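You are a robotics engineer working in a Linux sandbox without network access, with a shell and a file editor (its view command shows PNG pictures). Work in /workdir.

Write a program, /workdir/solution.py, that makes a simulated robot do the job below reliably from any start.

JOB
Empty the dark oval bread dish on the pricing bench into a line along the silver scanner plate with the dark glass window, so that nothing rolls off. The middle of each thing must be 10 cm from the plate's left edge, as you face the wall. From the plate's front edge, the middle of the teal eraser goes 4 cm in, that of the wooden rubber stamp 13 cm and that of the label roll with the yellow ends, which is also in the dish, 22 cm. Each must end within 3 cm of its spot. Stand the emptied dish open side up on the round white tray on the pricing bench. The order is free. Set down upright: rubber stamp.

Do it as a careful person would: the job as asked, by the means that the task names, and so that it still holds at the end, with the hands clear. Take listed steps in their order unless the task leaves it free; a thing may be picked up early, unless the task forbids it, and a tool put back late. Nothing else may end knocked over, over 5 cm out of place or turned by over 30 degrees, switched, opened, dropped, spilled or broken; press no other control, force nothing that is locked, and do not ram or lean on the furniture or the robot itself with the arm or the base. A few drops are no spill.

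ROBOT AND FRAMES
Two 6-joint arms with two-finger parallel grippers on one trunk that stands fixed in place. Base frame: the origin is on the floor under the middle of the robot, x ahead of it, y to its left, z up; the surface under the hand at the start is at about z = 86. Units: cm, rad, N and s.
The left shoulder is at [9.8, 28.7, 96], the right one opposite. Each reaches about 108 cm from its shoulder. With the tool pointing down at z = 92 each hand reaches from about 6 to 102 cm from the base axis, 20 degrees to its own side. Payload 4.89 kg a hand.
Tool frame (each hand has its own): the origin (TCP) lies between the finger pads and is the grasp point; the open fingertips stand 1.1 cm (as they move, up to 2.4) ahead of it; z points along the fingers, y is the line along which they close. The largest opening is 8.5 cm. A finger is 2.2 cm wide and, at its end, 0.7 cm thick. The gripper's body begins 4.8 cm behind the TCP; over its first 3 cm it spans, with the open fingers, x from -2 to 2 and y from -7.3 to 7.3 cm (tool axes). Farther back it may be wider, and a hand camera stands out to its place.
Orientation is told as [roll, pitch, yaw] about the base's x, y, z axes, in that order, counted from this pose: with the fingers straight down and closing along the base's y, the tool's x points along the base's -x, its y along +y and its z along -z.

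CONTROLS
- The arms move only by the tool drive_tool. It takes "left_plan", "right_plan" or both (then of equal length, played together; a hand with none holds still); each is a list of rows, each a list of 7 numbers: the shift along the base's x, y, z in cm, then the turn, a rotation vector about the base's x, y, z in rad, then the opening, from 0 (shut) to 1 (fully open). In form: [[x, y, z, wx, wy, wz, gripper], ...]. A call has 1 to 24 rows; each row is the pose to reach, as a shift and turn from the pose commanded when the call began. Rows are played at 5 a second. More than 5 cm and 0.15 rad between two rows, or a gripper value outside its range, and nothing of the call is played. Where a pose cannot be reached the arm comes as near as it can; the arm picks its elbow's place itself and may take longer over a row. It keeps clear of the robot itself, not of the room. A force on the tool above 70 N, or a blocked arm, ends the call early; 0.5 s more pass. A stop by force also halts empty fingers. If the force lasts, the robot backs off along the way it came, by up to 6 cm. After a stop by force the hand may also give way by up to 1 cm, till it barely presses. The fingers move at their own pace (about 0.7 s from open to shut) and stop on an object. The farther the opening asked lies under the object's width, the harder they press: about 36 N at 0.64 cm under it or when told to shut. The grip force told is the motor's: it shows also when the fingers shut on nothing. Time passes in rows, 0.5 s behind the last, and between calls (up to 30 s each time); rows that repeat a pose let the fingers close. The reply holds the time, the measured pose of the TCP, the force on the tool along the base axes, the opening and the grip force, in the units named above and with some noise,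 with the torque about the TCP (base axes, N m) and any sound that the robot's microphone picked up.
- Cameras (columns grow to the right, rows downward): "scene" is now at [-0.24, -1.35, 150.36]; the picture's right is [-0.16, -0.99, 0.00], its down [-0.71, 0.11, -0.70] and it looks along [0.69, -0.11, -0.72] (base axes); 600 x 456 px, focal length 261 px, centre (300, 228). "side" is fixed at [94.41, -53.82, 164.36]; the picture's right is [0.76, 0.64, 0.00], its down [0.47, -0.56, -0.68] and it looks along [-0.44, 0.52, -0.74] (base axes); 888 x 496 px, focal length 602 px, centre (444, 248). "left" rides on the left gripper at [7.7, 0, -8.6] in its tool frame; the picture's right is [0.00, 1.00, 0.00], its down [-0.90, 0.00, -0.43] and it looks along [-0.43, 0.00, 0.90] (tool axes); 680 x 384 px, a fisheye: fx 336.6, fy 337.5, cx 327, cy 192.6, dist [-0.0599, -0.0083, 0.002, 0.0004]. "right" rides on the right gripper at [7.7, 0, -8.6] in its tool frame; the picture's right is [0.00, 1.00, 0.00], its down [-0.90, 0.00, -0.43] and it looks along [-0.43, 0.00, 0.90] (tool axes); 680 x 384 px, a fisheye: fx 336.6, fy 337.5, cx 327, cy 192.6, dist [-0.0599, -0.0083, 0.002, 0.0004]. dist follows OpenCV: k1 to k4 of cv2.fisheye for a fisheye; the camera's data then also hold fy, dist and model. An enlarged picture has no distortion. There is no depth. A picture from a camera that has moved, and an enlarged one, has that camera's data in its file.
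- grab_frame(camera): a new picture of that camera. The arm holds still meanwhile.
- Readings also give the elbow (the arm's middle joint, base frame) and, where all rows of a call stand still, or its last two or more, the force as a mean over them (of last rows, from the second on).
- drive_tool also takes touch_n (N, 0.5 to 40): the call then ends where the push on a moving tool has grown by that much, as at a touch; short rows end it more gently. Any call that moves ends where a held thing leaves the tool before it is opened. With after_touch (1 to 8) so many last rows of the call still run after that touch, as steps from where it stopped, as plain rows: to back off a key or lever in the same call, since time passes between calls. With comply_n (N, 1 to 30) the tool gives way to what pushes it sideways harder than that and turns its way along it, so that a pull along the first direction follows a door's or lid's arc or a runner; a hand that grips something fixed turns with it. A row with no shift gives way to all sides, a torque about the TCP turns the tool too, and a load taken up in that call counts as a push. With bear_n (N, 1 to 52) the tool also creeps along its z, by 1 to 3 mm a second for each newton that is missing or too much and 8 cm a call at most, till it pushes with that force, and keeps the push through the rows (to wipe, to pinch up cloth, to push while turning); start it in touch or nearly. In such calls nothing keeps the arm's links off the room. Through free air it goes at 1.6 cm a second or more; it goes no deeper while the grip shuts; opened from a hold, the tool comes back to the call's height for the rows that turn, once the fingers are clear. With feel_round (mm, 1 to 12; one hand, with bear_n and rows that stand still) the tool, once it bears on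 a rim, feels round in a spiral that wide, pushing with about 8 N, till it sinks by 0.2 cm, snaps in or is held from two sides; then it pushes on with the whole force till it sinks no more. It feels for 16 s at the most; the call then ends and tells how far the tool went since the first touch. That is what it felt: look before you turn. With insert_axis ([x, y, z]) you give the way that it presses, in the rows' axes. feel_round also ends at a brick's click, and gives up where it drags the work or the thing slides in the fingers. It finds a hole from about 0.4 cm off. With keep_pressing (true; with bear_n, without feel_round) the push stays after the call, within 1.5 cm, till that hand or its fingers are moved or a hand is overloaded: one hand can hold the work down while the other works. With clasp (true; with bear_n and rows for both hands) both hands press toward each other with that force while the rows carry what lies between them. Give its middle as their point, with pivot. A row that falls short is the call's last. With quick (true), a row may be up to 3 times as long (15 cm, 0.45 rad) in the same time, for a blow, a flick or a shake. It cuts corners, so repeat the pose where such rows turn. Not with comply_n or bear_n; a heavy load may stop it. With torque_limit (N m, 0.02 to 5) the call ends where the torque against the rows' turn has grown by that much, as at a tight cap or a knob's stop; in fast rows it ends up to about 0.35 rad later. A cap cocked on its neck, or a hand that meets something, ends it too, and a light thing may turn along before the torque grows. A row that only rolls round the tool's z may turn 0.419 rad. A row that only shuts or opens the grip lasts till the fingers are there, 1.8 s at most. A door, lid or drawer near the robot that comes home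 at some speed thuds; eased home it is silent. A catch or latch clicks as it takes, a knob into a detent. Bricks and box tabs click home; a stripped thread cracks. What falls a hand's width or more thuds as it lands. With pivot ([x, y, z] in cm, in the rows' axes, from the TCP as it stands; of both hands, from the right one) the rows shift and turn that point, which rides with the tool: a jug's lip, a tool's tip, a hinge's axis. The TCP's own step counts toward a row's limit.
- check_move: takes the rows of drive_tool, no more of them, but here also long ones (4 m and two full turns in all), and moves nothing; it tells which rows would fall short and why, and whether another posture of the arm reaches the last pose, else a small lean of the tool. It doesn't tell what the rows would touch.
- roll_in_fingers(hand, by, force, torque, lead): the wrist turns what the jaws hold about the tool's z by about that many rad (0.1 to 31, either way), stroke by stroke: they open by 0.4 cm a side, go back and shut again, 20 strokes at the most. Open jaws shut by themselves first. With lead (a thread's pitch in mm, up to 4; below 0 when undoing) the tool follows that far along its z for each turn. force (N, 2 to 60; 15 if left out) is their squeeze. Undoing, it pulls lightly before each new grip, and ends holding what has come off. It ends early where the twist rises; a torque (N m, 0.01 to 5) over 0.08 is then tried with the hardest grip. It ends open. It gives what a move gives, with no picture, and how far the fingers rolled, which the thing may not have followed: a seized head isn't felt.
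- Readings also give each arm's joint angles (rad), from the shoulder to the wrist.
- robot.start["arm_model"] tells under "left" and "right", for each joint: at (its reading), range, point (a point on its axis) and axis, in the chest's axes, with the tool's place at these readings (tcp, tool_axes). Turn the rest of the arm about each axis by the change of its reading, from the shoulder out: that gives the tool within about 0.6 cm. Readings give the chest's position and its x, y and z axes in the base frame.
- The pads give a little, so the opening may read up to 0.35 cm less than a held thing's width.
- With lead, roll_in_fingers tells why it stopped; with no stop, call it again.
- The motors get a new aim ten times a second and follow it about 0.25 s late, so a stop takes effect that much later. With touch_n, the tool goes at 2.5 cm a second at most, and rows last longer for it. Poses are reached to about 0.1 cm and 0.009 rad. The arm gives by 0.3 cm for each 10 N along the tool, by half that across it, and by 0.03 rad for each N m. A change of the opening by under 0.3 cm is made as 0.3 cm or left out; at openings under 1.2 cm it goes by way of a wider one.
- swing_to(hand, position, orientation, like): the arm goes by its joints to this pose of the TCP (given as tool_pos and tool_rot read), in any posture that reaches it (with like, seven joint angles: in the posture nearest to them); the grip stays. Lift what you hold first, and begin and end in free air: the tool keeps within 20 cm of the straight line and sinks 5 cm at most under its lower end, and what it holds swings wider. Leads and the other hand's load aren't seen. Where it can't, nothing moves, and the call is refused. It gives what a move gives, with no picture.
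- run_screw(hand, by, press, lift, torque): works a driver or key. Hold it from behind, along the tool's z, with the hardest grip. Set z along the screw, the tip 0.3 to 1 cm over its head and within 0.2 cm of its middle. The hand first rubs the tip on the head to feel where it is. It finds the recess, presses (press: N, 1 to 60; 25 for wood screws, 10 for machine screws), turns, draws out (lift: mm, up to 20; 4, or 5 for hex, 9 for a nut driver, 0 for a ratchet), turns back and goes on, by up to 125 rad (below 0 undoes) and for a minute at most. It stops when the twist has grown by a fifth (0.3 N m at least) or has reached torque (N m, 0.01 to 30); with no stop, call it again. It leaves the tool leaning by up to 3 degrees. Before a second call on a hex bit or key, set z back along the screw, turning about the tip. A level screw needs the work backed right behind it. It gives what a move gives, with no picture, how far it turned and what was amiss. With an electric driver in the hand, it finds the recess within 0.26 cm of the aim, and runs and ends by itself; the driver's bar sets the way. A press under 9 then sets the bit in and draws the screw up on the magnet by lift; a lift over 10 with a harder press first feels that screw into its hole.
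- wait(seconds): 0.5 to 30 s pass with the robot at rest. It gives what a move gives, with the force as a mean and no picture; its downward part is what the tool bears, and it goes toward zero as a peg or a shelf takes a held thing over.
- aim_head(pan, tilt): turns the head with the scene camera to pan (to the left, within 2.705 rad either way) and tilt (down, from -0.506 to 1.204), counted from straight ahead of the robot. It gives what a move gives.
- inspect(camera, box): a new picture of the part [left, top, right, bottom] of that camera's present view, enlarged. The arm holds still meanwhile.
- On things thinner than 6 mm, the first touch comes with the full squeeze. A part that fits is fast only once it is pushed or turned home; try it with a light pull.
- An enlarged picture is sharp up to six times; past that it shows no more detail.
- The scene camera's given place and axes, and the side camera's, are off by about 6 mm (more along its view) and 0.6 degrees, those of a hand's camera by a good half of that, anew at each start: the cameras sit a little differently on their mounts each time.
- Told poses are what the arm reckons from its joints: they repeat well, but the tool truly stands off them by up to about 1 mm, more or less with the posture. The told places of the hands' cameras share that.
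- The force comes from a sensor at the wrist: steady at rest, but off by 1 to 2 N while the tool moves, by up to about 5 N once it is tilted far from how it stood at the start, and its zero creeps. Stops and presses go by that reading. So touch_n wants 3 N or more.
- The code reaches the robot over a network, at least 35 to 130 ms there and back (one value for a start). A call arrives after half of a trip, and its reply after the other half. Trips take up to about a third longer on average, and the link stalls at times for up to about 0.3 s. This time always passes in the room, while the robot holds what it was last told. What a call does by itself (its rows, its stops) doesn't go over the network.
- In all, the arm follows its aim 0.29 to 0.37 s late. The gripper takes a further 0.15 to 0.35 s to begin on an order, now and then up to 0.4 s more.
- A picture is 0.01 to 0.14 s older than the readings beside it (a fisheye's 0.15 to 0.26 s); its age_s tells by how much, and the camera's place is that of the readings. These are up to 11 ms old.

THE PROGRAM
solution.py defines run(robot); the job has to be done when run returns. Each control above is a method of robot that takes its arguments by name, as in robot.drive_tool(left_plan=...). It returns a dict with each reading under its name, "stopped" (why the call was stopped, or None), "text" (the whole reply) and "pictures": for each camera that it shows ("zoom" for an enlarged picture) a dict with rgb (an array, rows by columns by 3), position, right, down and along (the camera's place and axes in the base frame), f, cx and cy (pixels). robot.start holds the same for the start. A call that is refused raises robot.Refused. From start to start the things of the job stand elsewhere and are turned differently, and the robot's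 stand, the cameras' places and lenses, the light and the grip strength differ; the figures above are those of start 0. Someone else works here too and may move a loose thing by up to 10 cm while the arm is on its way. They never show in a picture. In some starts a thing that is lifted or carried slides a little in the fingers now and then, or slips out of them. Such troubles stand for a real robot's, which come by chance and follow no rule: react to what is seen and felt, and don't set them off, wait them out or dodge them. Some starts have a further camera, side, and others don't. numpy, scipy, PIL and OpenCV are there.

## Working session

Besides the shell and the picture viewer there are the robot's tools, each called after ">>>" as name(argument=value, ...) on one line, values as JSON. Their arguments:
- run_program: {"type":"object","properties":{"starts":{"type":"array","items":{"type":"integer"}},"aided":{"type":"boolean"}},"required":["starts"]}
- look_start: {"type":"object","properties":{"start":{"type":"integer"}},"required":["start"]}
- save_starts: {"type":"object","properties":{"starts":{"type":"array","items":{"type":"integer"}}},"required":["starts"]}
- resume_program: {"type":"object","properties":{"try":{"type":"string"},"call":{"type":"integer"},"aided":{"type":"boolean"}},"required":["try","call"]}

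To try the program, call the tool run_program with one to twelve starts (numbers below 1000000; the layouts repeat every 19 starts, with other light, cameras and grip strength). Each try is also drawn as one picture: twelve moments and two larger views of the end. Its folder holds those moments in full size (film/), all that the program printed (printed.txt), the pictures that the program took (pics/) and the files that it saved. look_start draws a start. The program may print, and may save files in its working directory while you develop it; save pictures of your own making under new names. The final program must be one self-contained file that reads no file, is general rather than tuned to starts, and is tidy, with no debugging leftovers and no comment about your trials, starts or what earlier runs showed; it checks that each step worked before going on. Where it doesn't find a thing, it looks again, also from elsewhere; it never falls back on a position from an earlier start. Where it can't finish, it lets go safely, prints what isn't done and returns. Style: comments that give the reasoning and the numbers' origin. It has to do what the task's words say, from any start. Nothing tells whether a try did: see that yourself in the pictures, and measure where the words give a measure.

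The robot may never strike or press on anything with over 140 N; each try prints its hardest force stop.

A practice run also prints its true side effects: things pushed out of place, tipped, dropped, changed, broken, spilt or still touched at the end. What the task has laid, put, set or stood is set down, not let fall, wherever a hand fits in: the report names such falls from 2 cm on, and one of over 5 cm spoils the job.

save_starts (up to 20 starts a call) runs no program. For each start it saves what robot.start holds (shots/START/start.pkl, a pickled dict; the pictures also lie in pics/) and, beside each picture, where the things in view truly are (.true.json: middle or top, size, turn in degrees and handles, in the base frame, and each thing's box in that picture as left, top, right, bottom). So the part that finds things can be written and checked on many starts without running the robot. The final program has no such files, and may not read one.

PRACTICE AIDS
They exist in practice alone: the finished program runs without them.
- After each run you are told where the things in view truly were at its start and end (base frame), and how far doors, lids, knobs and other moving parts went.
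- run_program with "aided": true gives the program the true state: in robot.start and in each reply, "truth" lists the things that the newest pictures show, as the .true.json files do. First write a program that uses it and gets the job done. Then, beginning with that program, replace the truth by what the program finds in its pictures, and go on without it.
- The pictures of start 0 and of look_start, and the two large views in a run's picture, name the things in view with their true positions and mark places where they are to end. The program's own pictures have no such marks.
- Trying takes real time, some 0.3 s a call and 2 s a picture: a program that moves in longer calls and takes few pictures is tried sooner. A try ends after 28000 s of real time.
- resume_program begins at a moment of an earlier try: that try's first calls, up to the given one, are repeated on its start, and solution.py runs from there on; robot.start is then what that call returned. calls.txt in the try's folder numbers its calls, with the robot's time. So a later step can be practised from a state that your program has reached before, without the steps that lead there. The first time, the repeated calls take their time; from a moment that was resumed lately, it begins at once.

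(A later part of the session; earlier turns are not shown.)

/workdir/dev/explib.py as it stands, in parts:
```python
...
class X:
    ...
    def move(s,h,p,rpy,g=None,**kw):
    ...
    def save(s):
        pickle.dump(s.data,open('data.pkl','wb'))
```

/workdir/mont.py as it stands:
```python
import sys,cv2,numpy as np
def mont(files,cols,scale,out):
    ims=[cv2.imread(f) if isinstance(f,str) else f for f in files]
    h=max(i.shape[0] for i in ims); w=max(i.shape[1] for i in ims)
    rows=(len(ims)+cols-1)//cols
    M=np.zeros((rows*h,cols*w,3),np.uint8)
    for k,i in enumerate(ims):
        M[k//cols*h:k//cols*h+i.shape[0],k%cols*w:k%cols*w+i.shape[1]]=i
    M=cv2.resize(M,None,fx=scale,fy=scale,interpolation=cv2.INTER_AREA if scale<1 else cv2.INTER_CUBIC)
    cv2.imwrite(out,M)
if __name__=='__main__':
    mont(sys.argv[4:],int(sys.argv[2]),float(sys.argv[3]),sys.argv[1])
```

```bash
cd /workdir; sed -e "s/'size': \[[^]]*\], //; s/'name': //; s/'centre': //" runs/005_start1/printed.txt | grep -v -E '^(right_|chest|head|left_(j|e))' | cut -c1-230
```

```text
right None [41.98, -44.97, 120.05] [0.0, 0.0, 0.002] [0.4, 0.2, -0.2] 8.53 0.0
left None [48.82, 4.01, 104.06] [0.223, -0.292, -0.061] [0.4, 1.8, 0.3] 7.9 0.1
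left None [48.87, 5.57, 97.3] [0.222, -0.293, -0.07] [-0.1, 1.7, 0.6] 7.9 0.0
left None [48.91, 6.61, 92.45] [0.227, -0.293, -0.061] [-0.4, 1.8, 3.3] 7.97 0.6
    [{'label roll', [49.0, 7.1, 90.1], 'yaw': -88.0, 'tilt': 12, 'foot_top_z': [86.3, 93.9]}] []
    [{'bread dish', [48.9, 12.0, 89.4], 'yaw': -90.0, 'tilt': 0, 'foot_top_z': [86.0, 92.8]}] []
left None [48.83, 6.62, 92.37] [0.225, -0.295, -0.07] [0.0, 1.9, 3.5] 7.01 24.9
    [{'label roll', [49.0, 7.1, 90.1], 'yaw': -89.0, 'tilt': 12, 'foot_top_z': [86.3, 93.8]}] []
7.01 24.7
left None [48.77, 6.59, 102.28] [0.225, -0.293, -0.07] [-0.3, 1.1, -1.7] 7.01 24.6
    [{'label roll', [48.9, 7.0, 100.0], 'yaw': -89.0, 'tilt': 12, 'foot_top_z': [96.2, 103.7]}] []
    [{'eraser', [49.4, 12.7, 87.0], 'yaw': -98.0, 'tilt': 0, 'foot_top_z': [86.4, 87.6]}] []
left None [88.9, 14.99, 99.5] [0.0, -0.3, 0.0] [0.0, 0.3, -1.9] 7.01 24.6
left None [88.87, 14.99, 93.07] [0.0, -0.3, 0.0] [-0.4, 0.8, -1.8] 7.01 24.6
    [{'label roll', [89.0, 14.9, 90.7], 'yaw': -89.0, 'tilt': 1, 'foot_top_z': [87.6, 93.8]}] []
left stopped in row 2 (left hand): the force on the tool changed by as much as was asked; the commanded pose now lies on the row's line, as far along as the tool got [88.9, 15.0, 91.58] [0.0, -0.3, 0.0] [-0.5, 1.3, -1.1] 7.01 24.2
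    [{'label roll', [89.0, 14.9, 89.2], 'yaw': -88.0, 'tilt': 0, 'foot_top_z': [86.2, 92.2]}] []
time: 21.7
left_tool_pos: [88.9, 15.0, 91.58]
left_tool_rot: [0.0, -0.3, 0.0]
left_wrist_force: [-0.5, 1.3, -1.1]
left_torque: [-0.17, -0.11, -0.05]
left_grip_width: 7.01
left_grasp_force: 24.2
left joints allow a turn about the tool's z of: [3.142, -2.793]
stopped in row 2 (left hand): the force on the tool changed by as much as was asked; the commanded pose now lies on the row's line, as far along as the tool got
left None [88.91, 15.01, 91.58] [0.0, -0.3, 0.0] [-0.3, 1.2, -0.1] 8.53 0.0
left None [88.82, 15.04, 101.56] [0.0, -0.3, 0.0] [-0.3, 1.1, -0.6] 8.53 0.1
    [{'label roll', [89.1, 14.9, 89.2], 'yaw': -88.0, 'tilt': 0, 'foot_top_z': [86.2, 92.2]}] []
left None [46.91, 14.65, 103.24] [0.003, 0.002, -0.151] [0.4, 0.3, 0.1] 5.52 0.1
left None [46.91, 14.7, 97.3] [0.003, 0.002, -0.161] [0.4, 0.7, 0.4] 5.52 0.1
left None [46.86, 14.69, 93.25] [-0.003, 0.0, -0.161] [0.3, 0.5, -0.1] 5.52 0.1
left None [46.96, 14.68, 93.27] [-0.003, 0.0, -0.152] [-0.1, 0.4, 0.2] 3.13 24.7
    [{'rubber stamp', [46.9, 14.6, 90.3], 'yaw': -99.0, 'tilt': 0, 'foot_top_z': [86.4, 94.2], 'handles': [[46.9, 14.6, 92.5]]}] []
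left None [46.89, 14.7, 103.32] [0.004, -0.002, -0.161] [0.6, 0.6, -0.5] 3.13 25.0
    [{'rubber stamp', [46.9, 14.7, 100.4], 'yaw': -100.0, 'tilt': 0, 'foot_top_z': [96.4, 104.3], 'handles': [[46.9, 14.6, 102.5]]}] []
left None [45.09, 1.46, 140.17] [0.0, 0.0, -0.01] [0.7, 0.8, -0.1] 3.13 25.2
left None [45.01, 1.36, 140.35] [-0.005, -0.005, 0.12] [0.1, 0.8, -0.9] 3.13 24.6
    [{'rubber stamp', [45.0, 1.3, 137.4], 'yaw': -84.0, 'tilt': 0, 'foot_top_z': [133.5, 141.3], 'handles': [[45.0, 1.3, 139.6]]}] []
left None [70.03, 15.05, 105.07] [-0.003, -0.002, 0.0] [0.0, 0.5, -0.4] 3.13 24.8
left None [79.99, 15.03, 101.01] [-0.002, 0.0, 0.0] [-0.3, 0.8, -0.1] 3.13 24.4
left None [80.03, 14.91, 94.62] [0.007, 0.0, 0.0] [0.2, 1.0, -0.4] 3.13 24.9
left stopped in row 2 (left hand): the force on the tool changed by as much as was asked; the commanded pose now lies on the row's line, as far along as the tool got [80.03, 14.97, 93.04] [-0.002, 0.001, 0.0] [0.3, 0.5, 0.2] 3.13 
left None [80.03, 14.97, 93.04] [-0.002, 0.001, 0.0] [0.5, 0.1, 0.0] 5.55 0.1
left None [79.99, 14.99, 103.06] [0.007, 0.0, 0.0] [0.3, 0.1, -0.2] 5.55 0.0
    [{'rubber stamp', [80.0, 14.9, 90.1], 'yaw': -91.0, 'tilt': 0, 'foot_top_z': [86.2, 94.0], 'handles': [[80.0, 14.9, 92.3]]}] []
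left None [49.4, 12.74, 101.01] [-0.005, 0.0, 1.445] [0.6, 0.3, -0.4] 3.56 0.1
left None [49.42, 12.64, 92.98] [0.002, -0.002, 1.452] [0.2, 0.6, 0.7] 3.56 0.1
left None [49.41, 12.73, 89.02] [0.002, -0.002, 1.452] [0.4, -0.1, -0.2] 3.56 0.0
left None [49.41, 12.65, 89.02] [0.0, 0.007, 1.444] [0.1, 0.7, 0.4] 2.2 25.1
    [{'eraser', [49.4, 12.7, 87.0], 'yaw': -97.0, 'tilt': 0, 'foot_top_z': [86.4, 87.6]}] []
left None [49.34, 12.74, 98.96] [0.002, -0.002, 1.452] [-0.4, 0.6, -0.5] 2.2 24.7
    [{'eraser', [49.3, 12.8, 96.9], 'yaw': -97.0, 'tilt': 0, 'foot_top_z': [96.3, 97.5]}] []
left None [45.28, 1.2, 140.08] [-0.005, 0.002, 1.558] [-0.1, 0.5, -0.6] 2.2 24.8
    [{'eraser', [45.2, 1.2, 138.0], 'yaw': -91.0, 'tilt': 0, 'foot_top_z': [137.5, 138.6]}] []
left None [71.03, 14.98, 102.82] [-0.005, 0.002, 1.576] [0.8, 0.4, -0.6] 2.2 25.0
left None [71.01, 14.96, 90.27] [0.002, 0.0, 1.569] [0.0, 0.2, 0.5] 2.2 25.1
left stopped in row 2 (left hand): the force on the tool changed by as much as was asked; the commanded pose now lies on the row's line, as far along as the tool got [70.97, 15.04, 88.81] [0.002, 0.0, 1.569] [-0.8, 0.5, 1.0] 2.2 2
left None [70.96, 15.04, 88.81] [0.002, 0.0, 1.569] [-0.2, 0.5, 0.2] 3.6 0.1
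left None [70.96, 15.03, 102.79] [0.002, 0.0, 1.569] [0.3, 0.7, -0.8] 3.6 0.0
    [{'eraser', [70.9, 15.1, 86.8], 'yaw': -90.0, 'tilt': 0, 'foot_top_z': [86.2, 87.4]}] []
left None [45.02, 44.97, 119.95] [-0.009, 0.0, 0.004] [0.5, 0.1, -0.2] 3.6 0.0
right None [60.82, 11.96, 105.57] [0.403, 0.0, 1.571] [1.0, -1.3, -0.4] 2.94 0.0
right None [56.92, 12.03, 96.5] [0.4, 0.002, 1.571] [1.4, -0.6, -0.2] 2.94 0.1
right None [55.01, 12.03, 91.76] [0.4, 0.002, 1.571] [0.9, -0.9, 0.7] 2.94 0.1
right None [54.95, 12.05, 92.02] [0.414, 0.002, 1.571] [0.7, -1.0, 4.1] 0.43 22.2
    [{'bread dish', [49.1, 11.9, 89.4], 'yaw': -90.0, 'tilt': 1, 'foot_top_z': [86.0, 92.9]}] []
right None [54.93, 11.94, 101.64] [0.382, -0.007, 1.571] [1.5, -0.8, -1.7] 0.43 21.7
    [{'bread dish', [49.2, 11.9, 98.8], 'yaw': -90.0, 'tilt': 4, 'foot_top_z': [94.9, 102.7]}] []
right None [53.73, 7.06, 120.66] [0.386, -0.005, 1.567] [1.3, -1.0, -1.4] 0.43 22.3
    [{'bread dish', [48.0, 7.0, 117.8], 'yaw': -90.0, 'tilt': 4, 'foot_top_z': [113.9, 121.7]}] []
right None [58.15, -25.0, 100.41] [0.403, 0.0, 1.569] [1.3, -1.0, -0.8] 0.43 22.0
right None [58.2, -24.9, 93.87] [0.402, 0.0, 1.578] [1.2, -1.2, -1.2] 0.43 21.6
    [{'bread dish', [52.4, -25.0, 91.1], 'yaw': -90.0, 'tilt': 3, 'foot_top_z': [87.4, 94.8]}] []
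right stopped in row 2 (right hand): the force on the tool changed by as much as was asked; the commanded pose now lies on the row's line, as far along as the tool got [58.14, -24.89, 92.64] [0.398, 0.0, 1.569] [0.4, -0.4, 0.4] 0.
    [{'bread dish', [52.3, -25.0, 89.9], 'yaw': -90.0, 'tilt': 3, 'foot_top_z': [86.2, 93.6]}] []
right None [58.16, -24.9, 92.63] [0.402, 0.0, 1.569] [1.3, -0.8, -0.2] 3.01 0.0
right None [63.52, -24.89, 105.56] [0.398, 0.0, 1.578] [1.0, -1.3, 0.0] 3.01 0.1
    [{'bread dish', [52.5, -25.0, 89.7], 'yaw': -90.0, 'tilt': 0, 'foot_top_z': [86.3, 93.1]}] []
```

```bash
cd /workdir; python3 -c "
import pickle,cv2
from mont import mont
D=pickle.load(open('runs/005_start1/data.pkl','rb'))
print([(i,d['tag']) for i,d in enumerate(D)])
mont([d['pic']['rgb'][...,::-1] for d in D],6,0.44,'v/a.png')
"
```

```text
[(0, 'pre'), (1, 'held'), (2, 'set'), (3, 'pre'), (4, 'held'), (5, 'stamp'), (6, 'stamp'), (7, 'set'), (8, 'pre'), (9, 'held'), (10, 'eraser'), (11, 'set'), (12, 'pre'), (13, 'held'), (14, 'dish'), (15, 'over'), (16, 'set')]
```

View /workdir/v/a.png

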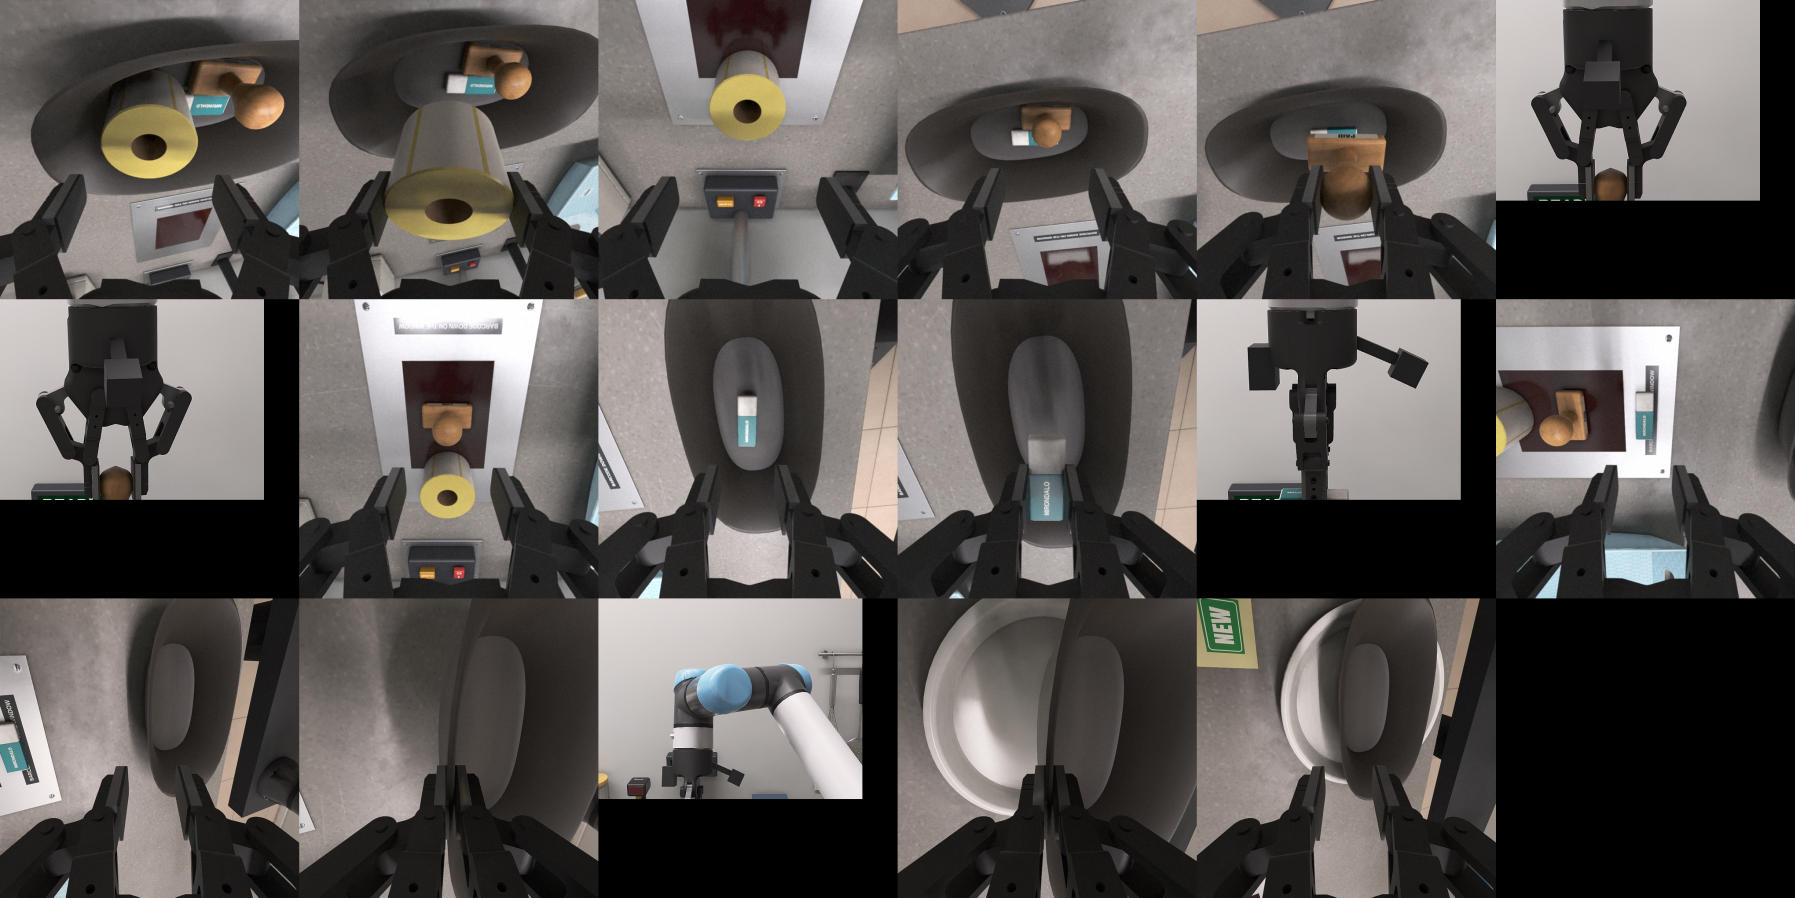

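```bash
cd /workdir; sed -e "s/^        print(h,s.r\['stopped'\].*/        s.log(h)/" dev/explib.py > solution.py; cat >> solution.py <<'E'
    def log(s,h):
        T={t['name']:t for t in s.r['truth']}; s.T.update(T)
        s.data.append(dict(tag=s.tag,h=h,t=s.r['time'],stop=s.r['stopped'],pos=s.r[h+'_tool_pos'],w=s.r[h+'_grip_width'],gf=s.r[h+'_grasp_force'],F=s.r[h+'_wrist_force'],T=dict(s.T),text=s.r['text']))
def run(robot):
    x=X(robot); T=x.T; A=np.array
    pl=A(T['scanner plate']['top'])
    tip=lambda w:-3.25+np.sqrt(5.7**2-(w/2-.52)**2)
    def M(tag,*a,**k): x.tag=tag; x.move(*a,**k)
    M('park','right',[42,-45,120],[0,0,0])
    h='left'
    Rt=Rot.from_euler('x',.215); ax=Rt.apply([0,0,1]); Rg=Rt*Rot.from_euler('y',-.35); z=Rg.apply([0,0,-1]); e=Rg.as_euler('xyz')
    P=lambda:A(T['label roll']['centre'])+ax*(3-.95)-z*.5+[0,.1,0]
    M('r12',h,P()+ax*12,e,7.9/8.53); M('r5',h,P()+ax*5,e); p=P(); M('r5b',h,p+ax*5,e)
    M('rdown',h,p,e,touch_n=5); M('rshut',h,p,e,6.2/8.53); M('rlift',h,p+[0,0,9],e)
    q=pl+[8,0,6-.95]-Rot.from_euler('y',-.35).apply([0,0,-.5]); e=[0,-.35,0]
    M('rcarry',h,q+[-18,0,8],e); M('rcarry2',h,q+[0,0,1.5],e); M('rset',h,q+[0,0,-1],e,touch_n=4)
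    q=A(x.r['left_tool_pos']); M('ropen',h,q,e,1); M('rup',h,q+[0,0,10],e)
    Rg=Rot.from_euler('z',np.radians(-9))*Rot.from_euler('y',-np.radians(T['rubber stamp']['tilt'])); ax=Rg.apply([0,0,1]); e=Rg.as_euler('xyz')
    P=lambda:A(T['rubber stamp']['centre'])+ax*(2.2+tip(3)-1.6)
    M('s10',h,P()+[0,0,10],e,.65); M('s4',h,P()+ax*4,e); p=P(); M('s4b',h,p+ax*4,e); M('sdown',h,p,e,touch_n=5); M('sshut',h,p,e,0)
    M('slift',h,p+[0,0,9],e)
    q=pl+[-1,0,6.87]; e=[0,0,0]
    M('scarry',h,q+[-10,0,8],e); M('scarry2',h,q+[0,0,1.5],e); M('sset',h,q+[0,0,-1],e,touch_n=4)
    q=A(x.r['left_tool_pos']); M('sopen',h,q,e,.65); M('sup',h,q+[0,0,10],e)
    P=lambda:A(T['eraser']['centre'])+[0,0,-.6+.2+2.4]; e=[0,0,np.radians(T['eraser']['yaw']%180)]
    M('e12',h,P()+[0,0,12],e,.42); M('e8',h,P()+[0,0,8],e); p=P(); M('e4',h,p+[0,0,4],e); M('edown',h,p,e,touch_n=5); M('eshut',h,p,e,0)
    M('elift',h,p+[0,0,9],e)
    q=pl+[-10,0,p[2]-86.4]; e=[0,0,1.571]
    M('ecarry',h,q+[0,0,9],e); M('ecarry2',h,q+[0,0,1.5],e); M('eset',h,q+[0,0,-1],e,touch_n=4)
    q=A(x.r['left_tool_pos']); M('eopen',h,q,e,.42); M('eup',h,q+[0,0,14],e)
    M('park',h,[45,45,120],[0,0,0])
    h='right'
    Rg=Rot.from_euler('y',.46)*Rot.from_euler('z',1.571); z=Rg.apply([0,0,-1]); e=Rg.as_euler('xyz')
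    P=lambda:A([T['bread dish']['centre'][0]+5.05,T['bread dish']['centre'][1],86+3.6])-z*2.4
    M('d15',h,P()-z*15,e,.35); M('d5',h,P()-z*5,e); p=P(); M('d5b',h,p-z*5,e); d=T['bread dish']['centre']; M('ddown',h,p,e,touch_n=5); M('dshut',h,p,e,0)
    M('dlift',h,p+[0,0,5],e)
    Q=lambda:p+[T['round tray']['centre'][0]-d[0],T['round tray']['centre'][1]-d[1],.4]
    M('dcarry',h,Q()+[0,0,5],e); q=Q(); M('dcarry2',h,q+[0,0,5],e); M('dlow',h,q+[0,0,1.5],e); M('dset',h,q+[0,0,-1],e,touch_n=4)
    q=A(x.r['right_tool_pos']); M('dopen',h,q,e,.35); M('dup',h,q-z*14,e)
    x.save()
E
cat > dev/troub.py <<'E'
import pickle,sys,numpy as np
N={'r':'label roll','s':'rubber stamp','e':'eraser','d':'bread dish','t':'round tray'}
for f in sys.argv[1:]:
    D=pickle.load(open(f+'/data.pkl','rb')); print('==',f,'grip',max(d['gf'] for d in D))
    for a,b in zip(D,D[1:]):
        for k,n in N.items():
            ta,tb=a['T'][n],b['T'][n]; d=np.array(tb['centre'])-ta['centre']
            held=b['tag'][0]==k and b['tag'][1:] in('lift','carry','carry2','set','low')
            if held:
                dd=np.linalg.norm(np.array(tb['centre'])-b['pos'])-np.linalg.norm(np.array(ta['centre'])-a['pos'])
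                if abs(dd)>.22: print('  ',b['tag'],b['t'],n,'slid',round(dd,2),tb['centre'],'tool',b['pos'],'tilt',tb['tilt'],'w',b['w'],b['gf'])
            elif np.linalg.norm(d)>.45 or abs(ta['yaw']-tb['yaw'])>5: print('  ',b['tag'],b['t'],n,'moved',d.round(1),'yaw',ta['yaw'],tb['yaw'],'tilt',tb['tilt'])
        if b['stop'] and not b['tag'].endswith('set'): print('  ',b['tag'],b['stop'][:200])
        ex=[l for l in b['text'].split('\n') if not l.startswith(('time','left','right','chest','head','stopped'))]
        if ex: print('  ',b['tag'],ex)
E
```

```text
(no output)
```

>>> run_program(starts=[0,2,3,4,5,6,7,8], aided=true)

```text
start 0: the program ran to its end; ended at 98 s after 47 calls; force stops 0; side effects: none; picture: runs/006_start0/film.png
truly, at the start (base frame, cm): label roll middle [44.0, 12.0, 90.1], turned -89.0 degrees; scanner plate top [76.0, 20.0, 86.2], turned -90.0 degrees; rubber stamp middle [40.8, 20.0, 90.5], turned -98.0 degrees; eraser middle [44.3, 17.3, 87.0], turned -94.0 degrees; bread dish middle [44.0, 17.0, 89.4], turned -90.0 degrees; round tray middle [44.4, -23.5, 87.6], turned 169.0 degrees; woven tray middle [78.0, 52.5, 89.1], turned -88.0 degrees; barcode scanner trigger middle [100.7, 37.5, 98.5], turned to -0.0 degrees (shut 0.0, open 12.0); barcode scanner middle [104.0, 37.5, 95.6], turned -90.0 degrees; lid middle [105.5, 55.0, 102.7], turned -80.0 degrees; promotion sticker middle [64.2, -29.5, 86.1], turned -94.0 degrees
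truly, at the end (base frame, cm): label roll middle [84.0, 20.0, 89.2], turned -83.0 degrees; scanner plate top [76.0, 20.0, 86.2], turned -90.0 degrees; rubber stamp middle [75.1, 20.1, 90.1], turned -86.0 degrees; eraser middle [66.0, 19.9, 86.8], turned -90.0 degrees; bread dish middle [44.4, -23.4, 89.7], turned -90.0 degrees; round tray middle [44.4, -23.5, 87.6], turned 169.0 degrees; promotion sticker middle [64.2, -29.5, 86.1], turned -94.0 degrees; backing card middle [64.0, -33.0, 86.0], turned -94.0 degrees; promotion sticker middle [63.7, -36.5, 86.1], turned -94.0 degrees; delivery docket middle [80.0, -33.0, 86.0], turned -86.0 degrees; print key middle [91.3, -12.8, 94.9], slid to -0.0 (shut 0.0, open 0.3); ticket printer middle [96.5, -9.0, 90.2], turned -90.0 degrees
truly, parts that move: barcode scanner trigger turns from 0 (shut) to 12 (open) degrees: -0 at the start, -0 to -0 on the way, -0 at the end; price checker switch turns from -12 (shut) to 12 (open) degrees: 12 at the start, 12 to 12 on the way, 12 at the end; clear key slides from 0 (shut) to 3 (open) mm: -0 at the start, -0 to -0 on the way, -0 at the end; print key slides from 0 (shut) to 3 (open) mm: -0 at the start, -0 to -0 on the way, -0 at the end; printer lid turns from 0 (shut) to 95 (open) degrees: -0 at the start, -0 to -0 on the way, -0 at the end; left stock cupboard door turns from 0 (shut) to 108 (open) degrees: 0 at the start, 0 to 0 on the way, 0 at the end

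start 2: the program ran to its end; ended at 97 s after 47 calls; force stops 0; side effects: none; picture: runs/006_start2/film.png
truly, at the start (base frame, cm): label roll middle [44.0, 12.0, 90.1], turned -89.0 degrees; scanner plate top [76.0, 20.0, 86.2], turned -90.0 degrees; rubber stamp middle [40.8, 20.0, 90.5], turned -98.0 degrees; eraser middle [44.3, 17.3, 87.0], turned -94.0 degrees; bread dish middle [44.0, 17.0, 89.4], turned -90.0 degrees; round tray middle [42.9, -29.4, 87.6], turned -15.0 degrees; woven tray middle [78.0, 52.5, 89.1], turned -88.0 degrees; promotion sticker middle [64.2, -29.5, 86.1], turned -94.0 degrees
truly, at the end (base frame, cm): label roll middle [84.1, 20.0, 89.2], turned -90.0 degrees; scanner plate top [76.0, 20.0, 86.2], turned -90.0 degrees; rubber stamp middle [75.3, 20.7, 90.1], turned -81.0 degrees; eraser middle [65.9, 20.0, 86.8], turned -90.0 degrees; bread dish middle [43.0, -29.4, 89.7], turned -90.0 degrees; round tray middle [42.9, -29.4, 87.6], turned -15.0 degrees; promotion sticker middle [64.2, -29.5, 86.1], turned -94.0 degrees; backing card middle [64.0, -33.0, 86.0], turned -94.0 degrees; promotion sticker middle [63.7, -36.5, 86.1], turned -94.0 degrees; delivery docket middle [80.0, -33.0, 86.0], turned -86.0 degrees; print key middle [91.3, -12.8, 94.9], slid to -0.0 (shut 0.0, open 0.3); tea towel middle [69.3, -65.0, 86.3], its own corners [[57.3, -81.3, 86.1], [57.8, -81.1, 86.3], [57.7, -80.5, 86.4], [57.7, -80.0, 86.6]], 27% lying open
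truly, parts that move: price checker switch turns from -12 (shut) to 12 (open) degrees: 12 at the start, 12 to 12 on the way, 12 at the end; clear key slides from 0 (shut) to 3 (open) mm: -0 at the start, -0 to -0 on the way, -0 at the end; barcode scanner trigger turns from 0 (shut) to 12 (open) degrees: -0 at the start, -0 to -0 on the way, -0 at the end; print key slides from 0 (shut) to 3 (open) mm: -0 at the start, -0 to -0 on the way, -0 at the end; printer lid turns from 0 (shut) to 95 (open) degrees: -0 at the start, -0 to -0 on the way, -0 at the end; left stock cupboard door turns from 0 (shut) to 108 (open) degrees: 0 at the start, 0 to 0 on the way, 0 at the end; cleaning cabinet drawer slides from 0 (shut) to 655 (open) mm: 0 at the start, 0 to 0 on the way, 0 at the end

start 3: the program ran to its end; ended at 93 s after 47 calls; force stops 0; side effects: none; picture: runs/006_start3/film.png
truly, at the start (base frame, cm): label roll middle [49.0, 7.0, 90.1], turned -89.0 degrees; scanner plate top [81.0, 15.0, 86.2], turned -90.0 degrees; rubber stamp middle [45.8, 15.1, 90.5], turned -98.0 degrees; eraser middle [49.3, 12.3, 87.0], turned -94.0 degrees; bread dish middle [49.0, 12.0, 89.4], turned -90.0 degrees; round tray middle [48.1, -35.1, 87.6], turned 118.0 degrees; promotion sticker middle [69.2, -34.5, 86.1], turned -94.0 degrees; backing card middle [69.0, -38.0, 86.0], turned -94.0 degrees; promotion sticker middle [68.8, -41.5, 86.1], turned -94.0 degrees
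truly, at the end (base frame, cm): label roll middle [89.0, 15.0, 89.2], turned -83.0 degrees; scanner plate top [81.0, 15.0, 86.2], turned -90.0 degrees; rubber stamp middle [80.1, 15.0, 90.1], turned -89.0 degrees; eraser middle [71.0, 15.0, 86.8], turned -90.0 degrees; bread dish middle [48.3, -35.1, 89.7], turned -90.0 degrees; round tray middle [48.1, -35.1, 87.6], turned 118.0 degrees; promotion sticker middle [69.2, -34.5, 86.1], turned -94.0 degrees; backing card middle [69.0, -38.0, 86.0], turned -94.0 degrees; promotion sticker middle [68.8, -41.5, 86.1], turned -94.0 degrees; delivery docket middle [85.0, -38.0, 86.0], turned -86.0 degrees; print key middle [96.3, -17.8, 94.9], slid to -0.0 (shut 0.0, open 0.3); tea towel middle [74.3, -70.0, 86.3], its own corners [[62.3, -86.3, 86.1], [62.8, -86.1, 86.3], [62.7, -85.4, 86.4], [62.8, -85.0, 86.6]], 27% lying open
truly, parts that move: price checker switch turns from -12 (shut) to 12 (open) degrees: 12 at the start, 12 to 12 on the way, 12 at the end; clear key slides from 0 (shut) to 3 (open) mm: -0 at the start, -0 to -0 on the way, -0 at the end; barcode scanner trigger turns from 0 (shut) to 12 (open) degrees: -0 at the start, -0 to -0 on the way, -0 at the end; print key slides from 0 (shut) to 3 (open) mm: -0 at the start, -0 to -0 on the way, -0 at the end; printer lid turns from 0 (shut) to 95 (open) degrees: -0 at the start, -0 to -0 on the way, -0 at the end; left stock cupboard door turns from 0 (shut) to 108 (open) degrees: 0 at the start, 0 to 0 on the way, 0 at the end; cleaning cabinet drawer slides from 0 (shut) to 655 (open) mm: 0 at the start, 0 to 0 on the way, 0 at the end

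start 4: the program ran to its end; ended at 100 s after 47 calls; force stops 0; side effects: none; picture: runs/006_start4/film.png
truly, at the start (base frame, cm): label roll middle [49.0, 17.1, 90.1], turned -88.0 degrees; scanner plate top [81.0, 25.0, 86.2], turned -90.0 degrees; rubber stamp middle [46.9, 24.7, 90.3], turned -99.0 degrees; eraser middle [49.4, 22.7, 87.0], turned -97.0 degrees; bread dish middle [49.0, 22.0, 89.4], turned -90.0 degrees; round tray middle [47.5, -12.9, 87.6], turned 151.0 degrees; promotion sticker middle [69.2, -24.5, 86.1], turned -94.0 degrees; backing card middle [69.0, -28.0, 86.0], turned -94.0 degrees
truly, at the end (base frame, cm): label roll middle [88.9, 25.0, 89.2], turned -84.0 degrees; scanner plate top [81.0, 25.0, 86.2], turned -90.0 degrees; rubber stamp middle [80.0, 25.0, 90.1], turned -90.0 degrees; eraser middle [71.0, 25.0, 86.8], turned -90.0 degrees; bread dish middle [47.6, -12.8, 89.7], turned -90.0 degrees; round tray middle [47.5, -12.9, 87.6], turned 151.0 degrees; promotion sticker middle [69.2, -24.5, 86.1], turned -94.0 degrees; backing card middle [69.0, -28.0, 86.0], turned -94.0 degrees; promotion sticker middle [68.7, -31.5, 86.1], turned -94.0 degrees; delivery docket middle [85.0, -28.0, 86.0], turned -86.0 degrees; print key middle [96.3, -7.8, 94.9], slid to -0.0 (shut 0.0, open 0.3); ticket printer middle [101.5, -4.0, 90.2], turned -90.0 degrees
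truly, parts that move: price checker switch turns from -12 (shut) to 12 (open) degrees: 12 at the start, 12 to 12 on the way, 12 at the end; clear key slides from 0 (shut) to 3 (open) mm: -0 at the start, -0 to -0 on the way, -0 at the end; barcode scanner trigger turns from 0 (shut) to 12 (open) degrees: -0 at the start, -0 to -0 on the way, -0 at the end; print key slides from 0 (shut) to 3 (open) mm: -0 at the start, -0 to -0 on the way, -0 at the end; printer lid turns from 0 (shut) to 95 (open) degrees: -0 at the start, -0 to -0 on the way, -0 at the end; left stock cupboard door turns from 0 (shut) to 108 (open) degrees: 0 at the start, 0 to 0 on the way, 0 at the end; right stock cupboard door turns from 0 (shut) to 108 (open) degrees: 0 at the start, 0 to 0 on the way, 0 at the end

start 5: the program ran to its end; ended at 99 s after 47 calls; force stops 0; side effects: none; picture: runs/006_start5/film.png
truly, at the start (base frame, cm): label roll middle [49.0, 17.1, 90.1], turned -88.0 degrees; scanner plate top [81.0, 25.0, 86.2], turned -90.0 degrees; rubber stamp middle [46.9, 24.7, 90.3], turned -99.0 degrees; eraser middle [49.4, 22.7, 87.0], turned -97.0 degrees; bread dish middle [49.0, 22.0, 89.4], turned -90.0 degrees; round tray middle [48.4, -12.2, 87.6], turned -113.0 degrees; woven tray middle [83.0, 57.5, 89.1], turned -88.0 degrees; promotion sticker middle [69.2, -24.5, 86.1], turned -94.0 degrees; backing card middle [69.0, -28.0, 86.0], turned -94.0 degrees
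truly, at the end (base frame, cm): label roll middle [88.9, 25.0, 89.2], turned -88.0 degrees; scanner plate top [81.0, 25.0, 86.2], turned -90.0 degrees; rubber stamp middle [80.0, 25.0, 90.1], turned -90.0 degrees; eraser middle [71.1, 24.9, 86.8], turned -90.0 degrees; bread dish middle [48.6, -12.2, 89.7], turned -90.0 degrees; round tray middle [48.4, -12.2, 87.6], turned -113.0 degrees; promotion sticker middle [69.2, -24.5, 86.1], turned -94.0 degrees; backing card middle [69.0, -28.0, 86.0], turned -94.0 degrees; promotion sticker middle [68.7, -31.5, 86.1], turned -94.0 degrees; delivery docket middle [85.0, -28.0, 86.0], turned -86.0 degrees; print key middle [96.3, -7.8, 94.9], slid to -0.0 (shut 0.0, open 0.3); ticket printer middle [101.5, -4.0, 90.2], turned -90.0 degrees
truly, parts that move: price checker switch turns from -12 (shut) to 12 (open) degrees: 12 at the start, 12 to 12 on the way, 12 at the end; clear key slides from 0 (shut) to 3 (open) mm: -0 at the start, -0 to -0 on the way, -0 at the end; barcode scanner trigger turns from 0 (shut) to 12 (open) degrees: -0 at the start, -0 to -0 on the way, -0 at the end; print key slides from 0 (shut) to 3 (open) mm: -0 at the start, -0 to -0 on the way, -0 at the end; printer lid turns from 0 (shut) to 95 (open) degrees: -0 at the start, -0 to -0 on the way, -0 at the end; left stock cupboard door turns from 0 (shut) to 108 (open) degrees: 0 at the start, 0 to 0 on the way, 0 at the end

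start 6: the program ran to its end; ended at 98 s after 47 calls; force stops 0; side effects: none; picture: runs/006_start6/film.png
truly, at the start (base frame, cm): label roll middle [49.0, 7.1, 90.1], turned -88.0 degrees; scanner plate top [81.0, 15.0, 86.2], turned -90.0 degrees; rubber stamp middle [46.9, 14.7, 90.3], turned -99.0 degrees; eraser middle [49.4, 12.7, 87.0], turned -97.0 degrees; bread dish middle [49.0, 12.0, 89.4], turned -90.0 degrees; round tray middle [47.4, -36.4, 87.6], turned -85.0 degrees
truly, at the end (base frame, cm): label roll middle [88.9, 15.0, 89.2], turned -88.0 degrees; scanner plate top [81.0, 15.0, 86.2], turned -90.0 degrees; rubber stamp middle [80.0, 15.0, 90.1], turned -90.0 degrees; eraser middle [71.0, 14.9, 86.8], turned -90.0 degrees; bread dish middle [47.6, -36.4, 89.7], turned -90.0 degrees; round tray middle [47.4, -36.4, 87.6], turned -85.0 degrees; backing card middle [69.0, -38.0, 86.0], turned -94.0 degrees; promotion sticker middle [69.2, -34.5, 86.1], turned -94.0 degrees; promotion sticker middle [68.8, -41.5, 86.1], turned -94.0 degrees; delivery docket middle [85.0, -38.0, 86.0], turned -86.0 degrees; tea towel middle [74.3, -70.0, 86.3], its own corners [[62.3, -86.3, 86.1], [62.8, -86.1, 86.3], [62.7, -85.4, 86.4], [62.8, -85.0, 86.6]], 27% lying open; print key middle [96.3, -17.8, 94.9], slid to -0.0 (shut 0.0, open 0.3)
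truly, parts that move: price checker switch turns from -12 (shut) to 12 (open) degrees: 12 at the start, 12 to 12 on the way, 12 at the end; clear key slides from 0 (shut) to 3 (open) mm: -0 at the start, -0 to -0 on the way, -0 at the end; barcode scanner trigger turns from 0 (shut) to 12 (open) degrees: -0 at the start, -0 to -0 on the way, -0 at the end; print key slides from 0 (shut) to 3 (open) mm: -0 at the start, -0 to -0 on the way, -0 at the end; printer lid turns from 0 (shut) to 95 (open) degrees: -0 at the start, -0 to -0 on the way, -0 at the end; left stock cupboard door turns from 0 (shut) to 108 (open) degrees: 0 at the start, 0 to 0 on the way, 0 at the end; cleaning cabinet drawer slides from 0 (shut) to 655 (open) mm: 0 at the start, 0 to 0 on the way, 0 at the end

start 7: the program ran to its end; ended at 95 s after 47 calls; force stops 0; side effects: none; picture: runs/006_start7/film.png
truly, at the start (base frame, cm): label roll middle [54.0, 7.0, 90.1], turned -89.0 degrees; scanner plate top [86.0, 15.0, 86.2], turned -90.0 degrees; rubber stamp middle [50.8, 15.0, 90.5], turned -98.0 degrees; eraser middle [54.3, 12.3, 87.0], turned -94.0 degrees; bread dish middle [54.0, 12.0, 89.4], turned -90.0 degrees; round tray middle [53.1, -34.9, 87.6], turned -153.0 degrees; promotion sticker middle [74.2, -34.5, 86.1], turned -94.0 degrees; backing card middle [74.0, -38.0, 86.0], turned -94.0 degrees; promotion sticker middle [73.7, -41.5, 86.1], turned -94.0 degrees
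truly, at the end (base frame, cm): label roll middle [94.0, 15.0, 89.2], turned -89.0 degrees; scanner plate top [86.0, 15.0, 86.2], turned -90.0 degrees; rubber stamp middle [85.0, 15.0, 90.1], turned -89.0 degrees; eraser middle [76.0, 15.0, 86.8], turned -91.0 degrees; bread dish middle [53.2, -34.9, 89.7], turned -90.0 degrees; round tray middle [53.1, -34.9, 87.6], turned -153.0 degrees; promotion sticker middle [74.2, -34.5, 86.1], turned -94.0 degrees; backing card middle [74.0, -38.0, 86.0], turned -94.0 degrees; promotion sticker middle [73.7, -41.5, 86.1], turned -94.0 degrees; delivery docket middle [90.0, -38.0, 86.0], turned -86.0 degrees; print key middle [101.3, -17.8, 94.9], slid to -0.0 (shut 0.0, open 0.3); tea towel middle [79.3, -70.0, 86.3], its own corners [[67.3, -86.3, 86.1], [67.8, -86.1, 86.3], [67.7, -85.5, 86.4], [67.7, -85.0, 86.6]], 27% lying open
truly, parts that move: price checker switch turns from -12 (shut) to 12 (open) degrees: 12 at the start, 12 to 12 on the way, 12 at the end; clear key slides from 0 (shut) to 3 (open) mm: -0 at the start, -0 to -0 on the way, -0 at the end; barcode scanner trigger turns from 0 (shut) to 12 (open) degrees: -0 at the start, -0 to -0 on the way, -0 at the end; print key slides from 0 (shut) to 3 (open) mm: -0 at the start, -0 to -0 on the way, -0 at the end; printer lid turns from 0 (shut) to 95 (open) degrees: -0 at the start, -0 to -0 on the way, -0 at the end; left stock cupboard door turns from 0 (shut) to 108 (open) degrees: 0 at the start, 0 to 0 on the way, 0 at the end; cleaning cabinet drawer slides from 0 (shut) to 655 (open) mm: 0 at the start, 0 to 0 on the way, 0 at the end

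start 8: the program ran to its end; ended at 96 s after 47 calls; force stops 0; side effects: none; picture: runs/006_start8/film.png
truly, at the start (base frame, cm): label roll middle [44.0, 7.0, 90.1], turned -89.0 degrees; scanner plate top [76.0, 15.0, 86.2], turned -90.0 degrees; rubber stamp middle [40.8, 15.1, 90.5], turned -98.0 degrees; eraser middle [44.3, 12.3, 87.0], turned -94.0 degrees; bread dish middle [44.0, 12.0, 89.4], turned -90.0 degrees; round tray middle [43.2, -29.9, 87.6], turned 151.0 degrees; promotion sticker middle [64.2, -34.5, 86.1], turned -94.0 degrees; woven tray middle [78.0, 47.5, 89.1], turned -87.0 degrees
truly, at the end (base frame, cm): label roll middle [83.9, 15.1, 89.2], turned -89.0 degrees; scanner plate top [76.0, 15.0, 86.2], turned -90.0 degrees; rubber stamp middle [74.9, 15.0, 90.1], turned -88.0 degrees; eraser middle [66.0, 15.0, 86.8], turned -90.0 degrees; bread dish middle [43.3, -29.8, 89.7], turned -90.0 degrees; round tray middle [43.2, -29.9, 87.6], turned 151.0 degrees; promotion sticker middle [64.2, -34.5, 86.1], turned -94.0 degrees; backing card middle [64.0, -38.0, 86.0], turned -94.0 degrees; promotion sticker middle [63.8, -41.5, 86.1], turned -94.0 degrees; delivery docket middle [80.0, -38.0, 86.0], turned -86.0 degrees; print key middle [91.3, -17.8, 94.9], slid to -0.0 (shut 0.0, open 0.3)
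truly, parts that move: price checker switch turns from -12 (shut) to 12 (open) degrees: 12 at the start, 12 to 12 on the way, 12 at the end; clear key slides from 0 (shut) to 3 (open) mm: -0 at the start, -0 to -0 on the way, -0 at the end; barcode scanner trigger turns from 0 (shut) to 12 (open) degrees: -0 at the start, -0 to -0 on the way, -0 at the end; print key slides from 0 (shut) to 3 (open) mm: -0 at the start, -0 to -0 on the way, -0 at the end; printer lid turns from 0 (shut) to 95 (open) degrees: -0 at the start, -0 to -0 on the way, -0 at the end; left stock cupboard door turns from 0 (shut) to 108 (open) degrees: 0 at the start, 0 to 0 on the way, 0 at the end; cleaning cabinet drawer slides from 0 (shut) to 655 (open) mm: 0 at the start, 0 to 0 on the way, 0 at the end
```

```bash
cd /workdir; python3 dev/troub.py $(ls -d runs/* | tail -8)
```

```text
== runs/006_start0 grip 36.2
   rcarry2 21.2 label roll slid 30.9 [100.4, -9.0, 91.0] tool [83.81, 20.03, 93.21] tilt 15 w 6.95 32.9
   s10 29.3 label roll moved [-16.4  29.   -1.8] yaw -90.0 -83.0 tilt 0
   scarry2 43.2 label roll moved [ 16.4 -29.    1.8] yaw -83.0 -90.0 tilt 15
   e12 51.5 label roll moved [-16.4  29.   -1.8] yaw -90.0 -83.0 tilt 0
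   dcarry 90.5 bread dish slid 0.22 [44.4, -23.4, 94.4] tool [50.5, -23.51, 97.2] tilt 1 w 0.4 32.4
== runs/006_start2 grip 34.1
   sset 43.4 rubber stamp slid -1.41 [75.4, 20.5, 90.7] tool [74.96, 20.04, 92.15] tilt 13 w 2.96 33.8
   sopen 45.0 rubber stamp moved [-0.1  0.2 -0.6] yaw -82.0 -81.0 tilt 0
   dcarry 89.2 bread dish slid 0.31 [43.0, -29.4, 94.2] tool [49.0, -29.36, 97.22] tilt 2 w 0.36 30.1
== runs/006_start3 grip 43.0
== runs/006_start4 grip 45.2
== runs/006_start5 grip 41.4
== runs/006_start6 grip 21.1
== runs/006_start7 grip 38.2
== runs/006_start8 grip 30.2
```

```bash
cd /workdir; python3 -c "
import pickle,numpy as np
N={'r':'label roll','s':'rubber stamp','e':'eraser','d':'bread dish'}
for s in (2,0):
  for d in pickle.load(open(f'runs/006_start{s}/data.pkl','rb')):
    if d['tag'][1:] in ('down','shut','lift','carry','carry2','set','low'):
        t=d['T'][N[d['tag'][0]]]; print(s,d['tag'],d['t'],bool(d['stop']),(np.array(t['centre'])-d['pos']).round(1),t['yaw'],t['tilt'],d['w'],d['gf'],d['F'])
"
```

```text
2 rdown 11.9 False [ 0.2  0.4 -2.6] -89.0 13 7.93 0.0 [1.0, 1.3, 2.9]
2 rshut 13.4 False [ 0.3  0.5 -2.5] -89.0 13 6.99 27.3 [-1.7, 0.8, 4.0]
2 rlift 15.2 False [ 0.3  0.6 -2.5] -89.0 13 6.99 27.3 [0.7, 1.0, -1.0]
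2 rcarry 17.5 False [ 0.3 -0.  -2.5] -89.0 2 6.99 26.8 [0.3, 0.3, -0.9]
2 rcarry2 19.7 False [ 0.3 -0.  -2.6] -89.0 1 6.99 26.7 [0.6, 1.0, -1.1]
2 rset 21.3 True [ 0.3  0.1 -2.5] -90.0 0 6.99 26.7 [0.4, 0.7, -1.1]
2 sdown 33.7 False [ 1.  -0.2 -2.8] -98.0 19 5.51 0.2 [0.1, 0.8, 0.3]
2 sshut 35.3 False [ 1.  -0.2 -2.8] -98.0 19 3.12 34.1 [0.3, 0.9, 0.5]
2 slift 37.0 False [ 1.  -0.2 -2.7] -98.0 19 3.12 33.2 [0.0, 0.8, 0.0]
2 scarry 39.5 False [ 0.  0. -3.] -89.0 0 3.12 34.1 [0.0, -0.3, -0.2]
2 scarry2 41.3 False [ 0.1  0.  -3. ] -89.0 0 3.12 33.6 [0.1, 0.0, 0.1]
2 sset 43.4 False [ 0.4  0.5 -1.5] -82.0 13 2.96 33.8 [0.8, 0.4, 1.9]
2 edown 55.9 False [-0.1 -0.  -2. ] -95.0 0 3.51 0.0 [0.5, -0.3, 0.5]
2 eshut 57.5 False [ 0. -0. -2.] -95.0 0 2.21 33.8 [-0.2, 0.0, 0.4]
2 elift 59.2 False [ 0. -0. -2.] -95.0 0 2.21 33.4 [0.1, 0.0, -0.4]
2 ecarry 61.6 False [-0.  -0.1 -2. ] -90.0 1 2.21 33.7 [-0.5, -0.4, 0.3]
2 ecarry2 63.1 False [-0.  -0.1 -2.1] -90.0 1 2.21 34.0 [1.0, -0.1, 0.2]
2 eset 64.7 True [-0.  0. -2.] -90.0 0 2.21 33.7 [0.1, 0.2, 1.5]
2 ddown 82.5 False [-6.1  0.1 -2.3] -90.0 0 2.91 0.0 [0.5, -1.2, -1.4]
2 dshut 84.1 False [-5.9 -0.  -2.5] -90.0 0 0.39 30.4 [-0.4, -2.2, 1.4]
2 dlift 85.6 False [-5.9  0.1 -2.5] -90.0 0 0.39 31.0 [0.7, -1.6, -2.6]
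2 dcarry 89.2 False [-6. -0. -3.] -90.0 2 0.36 30.1 [0.5, -0.8, -2.9]
2 dcarry2 90.7 False [-6.1  0.1 -3.1] -90.0 1 0.36 29.8 [0.9, -0.7, -2.6]
2 dlow 92.2 False [-6.  -0.  -3.1] -90.0 2 0.36 29.5 [0.9, -0.6, -2.2]
2 dset 93.6 True [-6.1 -0.  -3. ] -90.0 1 0.36 29.6 [0.3, -1.1, -1.2]
0 rdown 12.8 False [ 0.2  0.4 -2.5] -89.0 13 7.92 0.2 [-0.7, -0.4, 1.8]
0 rshut 15.0 False [ 0.2  0.7 -2.4] -89.0 14 7.0 35.3 [-1.1, -0.7, 1.6]
0 rlift 16.8 False [ 0.2  0.7 -2.5] -87.0 13 7.0 35.1 [-0.9, 0.2, -1.2]
0 rcarry 19.1 False [ 0.2  0.1 -2.6] -87.0 1 7.0 34.9 [-1.5, 0.0, -1.0]
0 rcarry2 21.2 False [ 16.6 -29.   -2.2] -90.0 15 6.95 32.9 [-1.2, 0.1, -1.0]
0 rset 22.8 True [ 16.6 -28.9  -0.8] -90.0 15 6.95 33.5 [-1.0, 0.1, -0.5]
0 sdown 35.1 False [ 1.  -0.2 -2.8] -98.0 19 5.6 0.1 [-1.4, 0.0, 0.5]
0 sshut 37.3 False [ 1.  -0.1 -2.7] -99.0 19 3.12 36.2 [-1.0, -0.1, 1.0]
0 slift 39.0 False [ 1.  -0.1 -2.7] -99.0 19 3.12 35.7 [-0.9, -0.1, -0.1]
0 scarry 41.5 False [ 0.1  0.1 -2.9] -90.0 1 3.12 35.6 [-0.3, 0.0, -0.4]
0 scarry2 43.2 False [ 0.1  0.  -2.8] -85.0 0 3.08 35.7 [-0.4, 0.0, 0.3]
0 sset 44.9 True [ 0.1  0.1 -2.9] -86.0 1 3.08 35.9 [0.4, 0.1, 0.5]
0 edown 57.2 False [ 0. -0. -2.] -95.0 0 3.6 0.0 [0.0, -0.1, 0.4]
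0 eshut 58.7 False [-0.1 -0.  -2. ] -95.0 0 2.2 36.0 [0.0, 0.0, 0.7]
0 elift 60.5 False [-0.1 -0.1 -2.1] -95.0 1 2.2 35.5 [0.0, 0.3, 0.0]
0 ecarry 62.8 False [-0.  -0.1 -2. ] -90.0 0 2.2 36.1 [-0.2, 0.3, 0.1]
0 ecarry2 64.3 False [ 0.  -0.1 -2. ] -90.0 0 2.2 35.5 [0.0, 0.1, 0.1]
0 eset 66.0 True [-0.  -0.1 -1.8] -90.0 0 2.2 35.4 [-0.1, 0.5, 1.4]
0 ddown 84.2 False [-6.1  0.  -2.4] -90.0 0 2.95 0.1 [-0.1, 0.6, 0.2]
0 dshut 85.7 False [-6.   0.  -2.4] -90.0 1 0.45 32.4 [-1.0, 0.7, 1.2]
0 dlift 87.2 False [-6.  -0.  -2.4] -90.0 1 0.45 32.3 [-0.7, 0.4, -1.2]
0 dcarry 90.5 False [-6.1  0.1 -2.8] -90.0 1 0.4 32.4 [-0.5, 0.7, -1.0]
0 dcarry2 92.0 False [-6.1  0.  -2.8] -90.0 1 0.4 32.3 [-0.5, 1.0, -1.3]
0 dlow 93.6 False [-6.1  0.1 -2.8] -90.0 1 0.4 31.7 [-0.3, 0.9, -0.5]
0 dset 95.0 True [-6.1  0.1 -2.8] -90.0 0 0.4 32.9 [-0.2, 0.6, -1.1]
```

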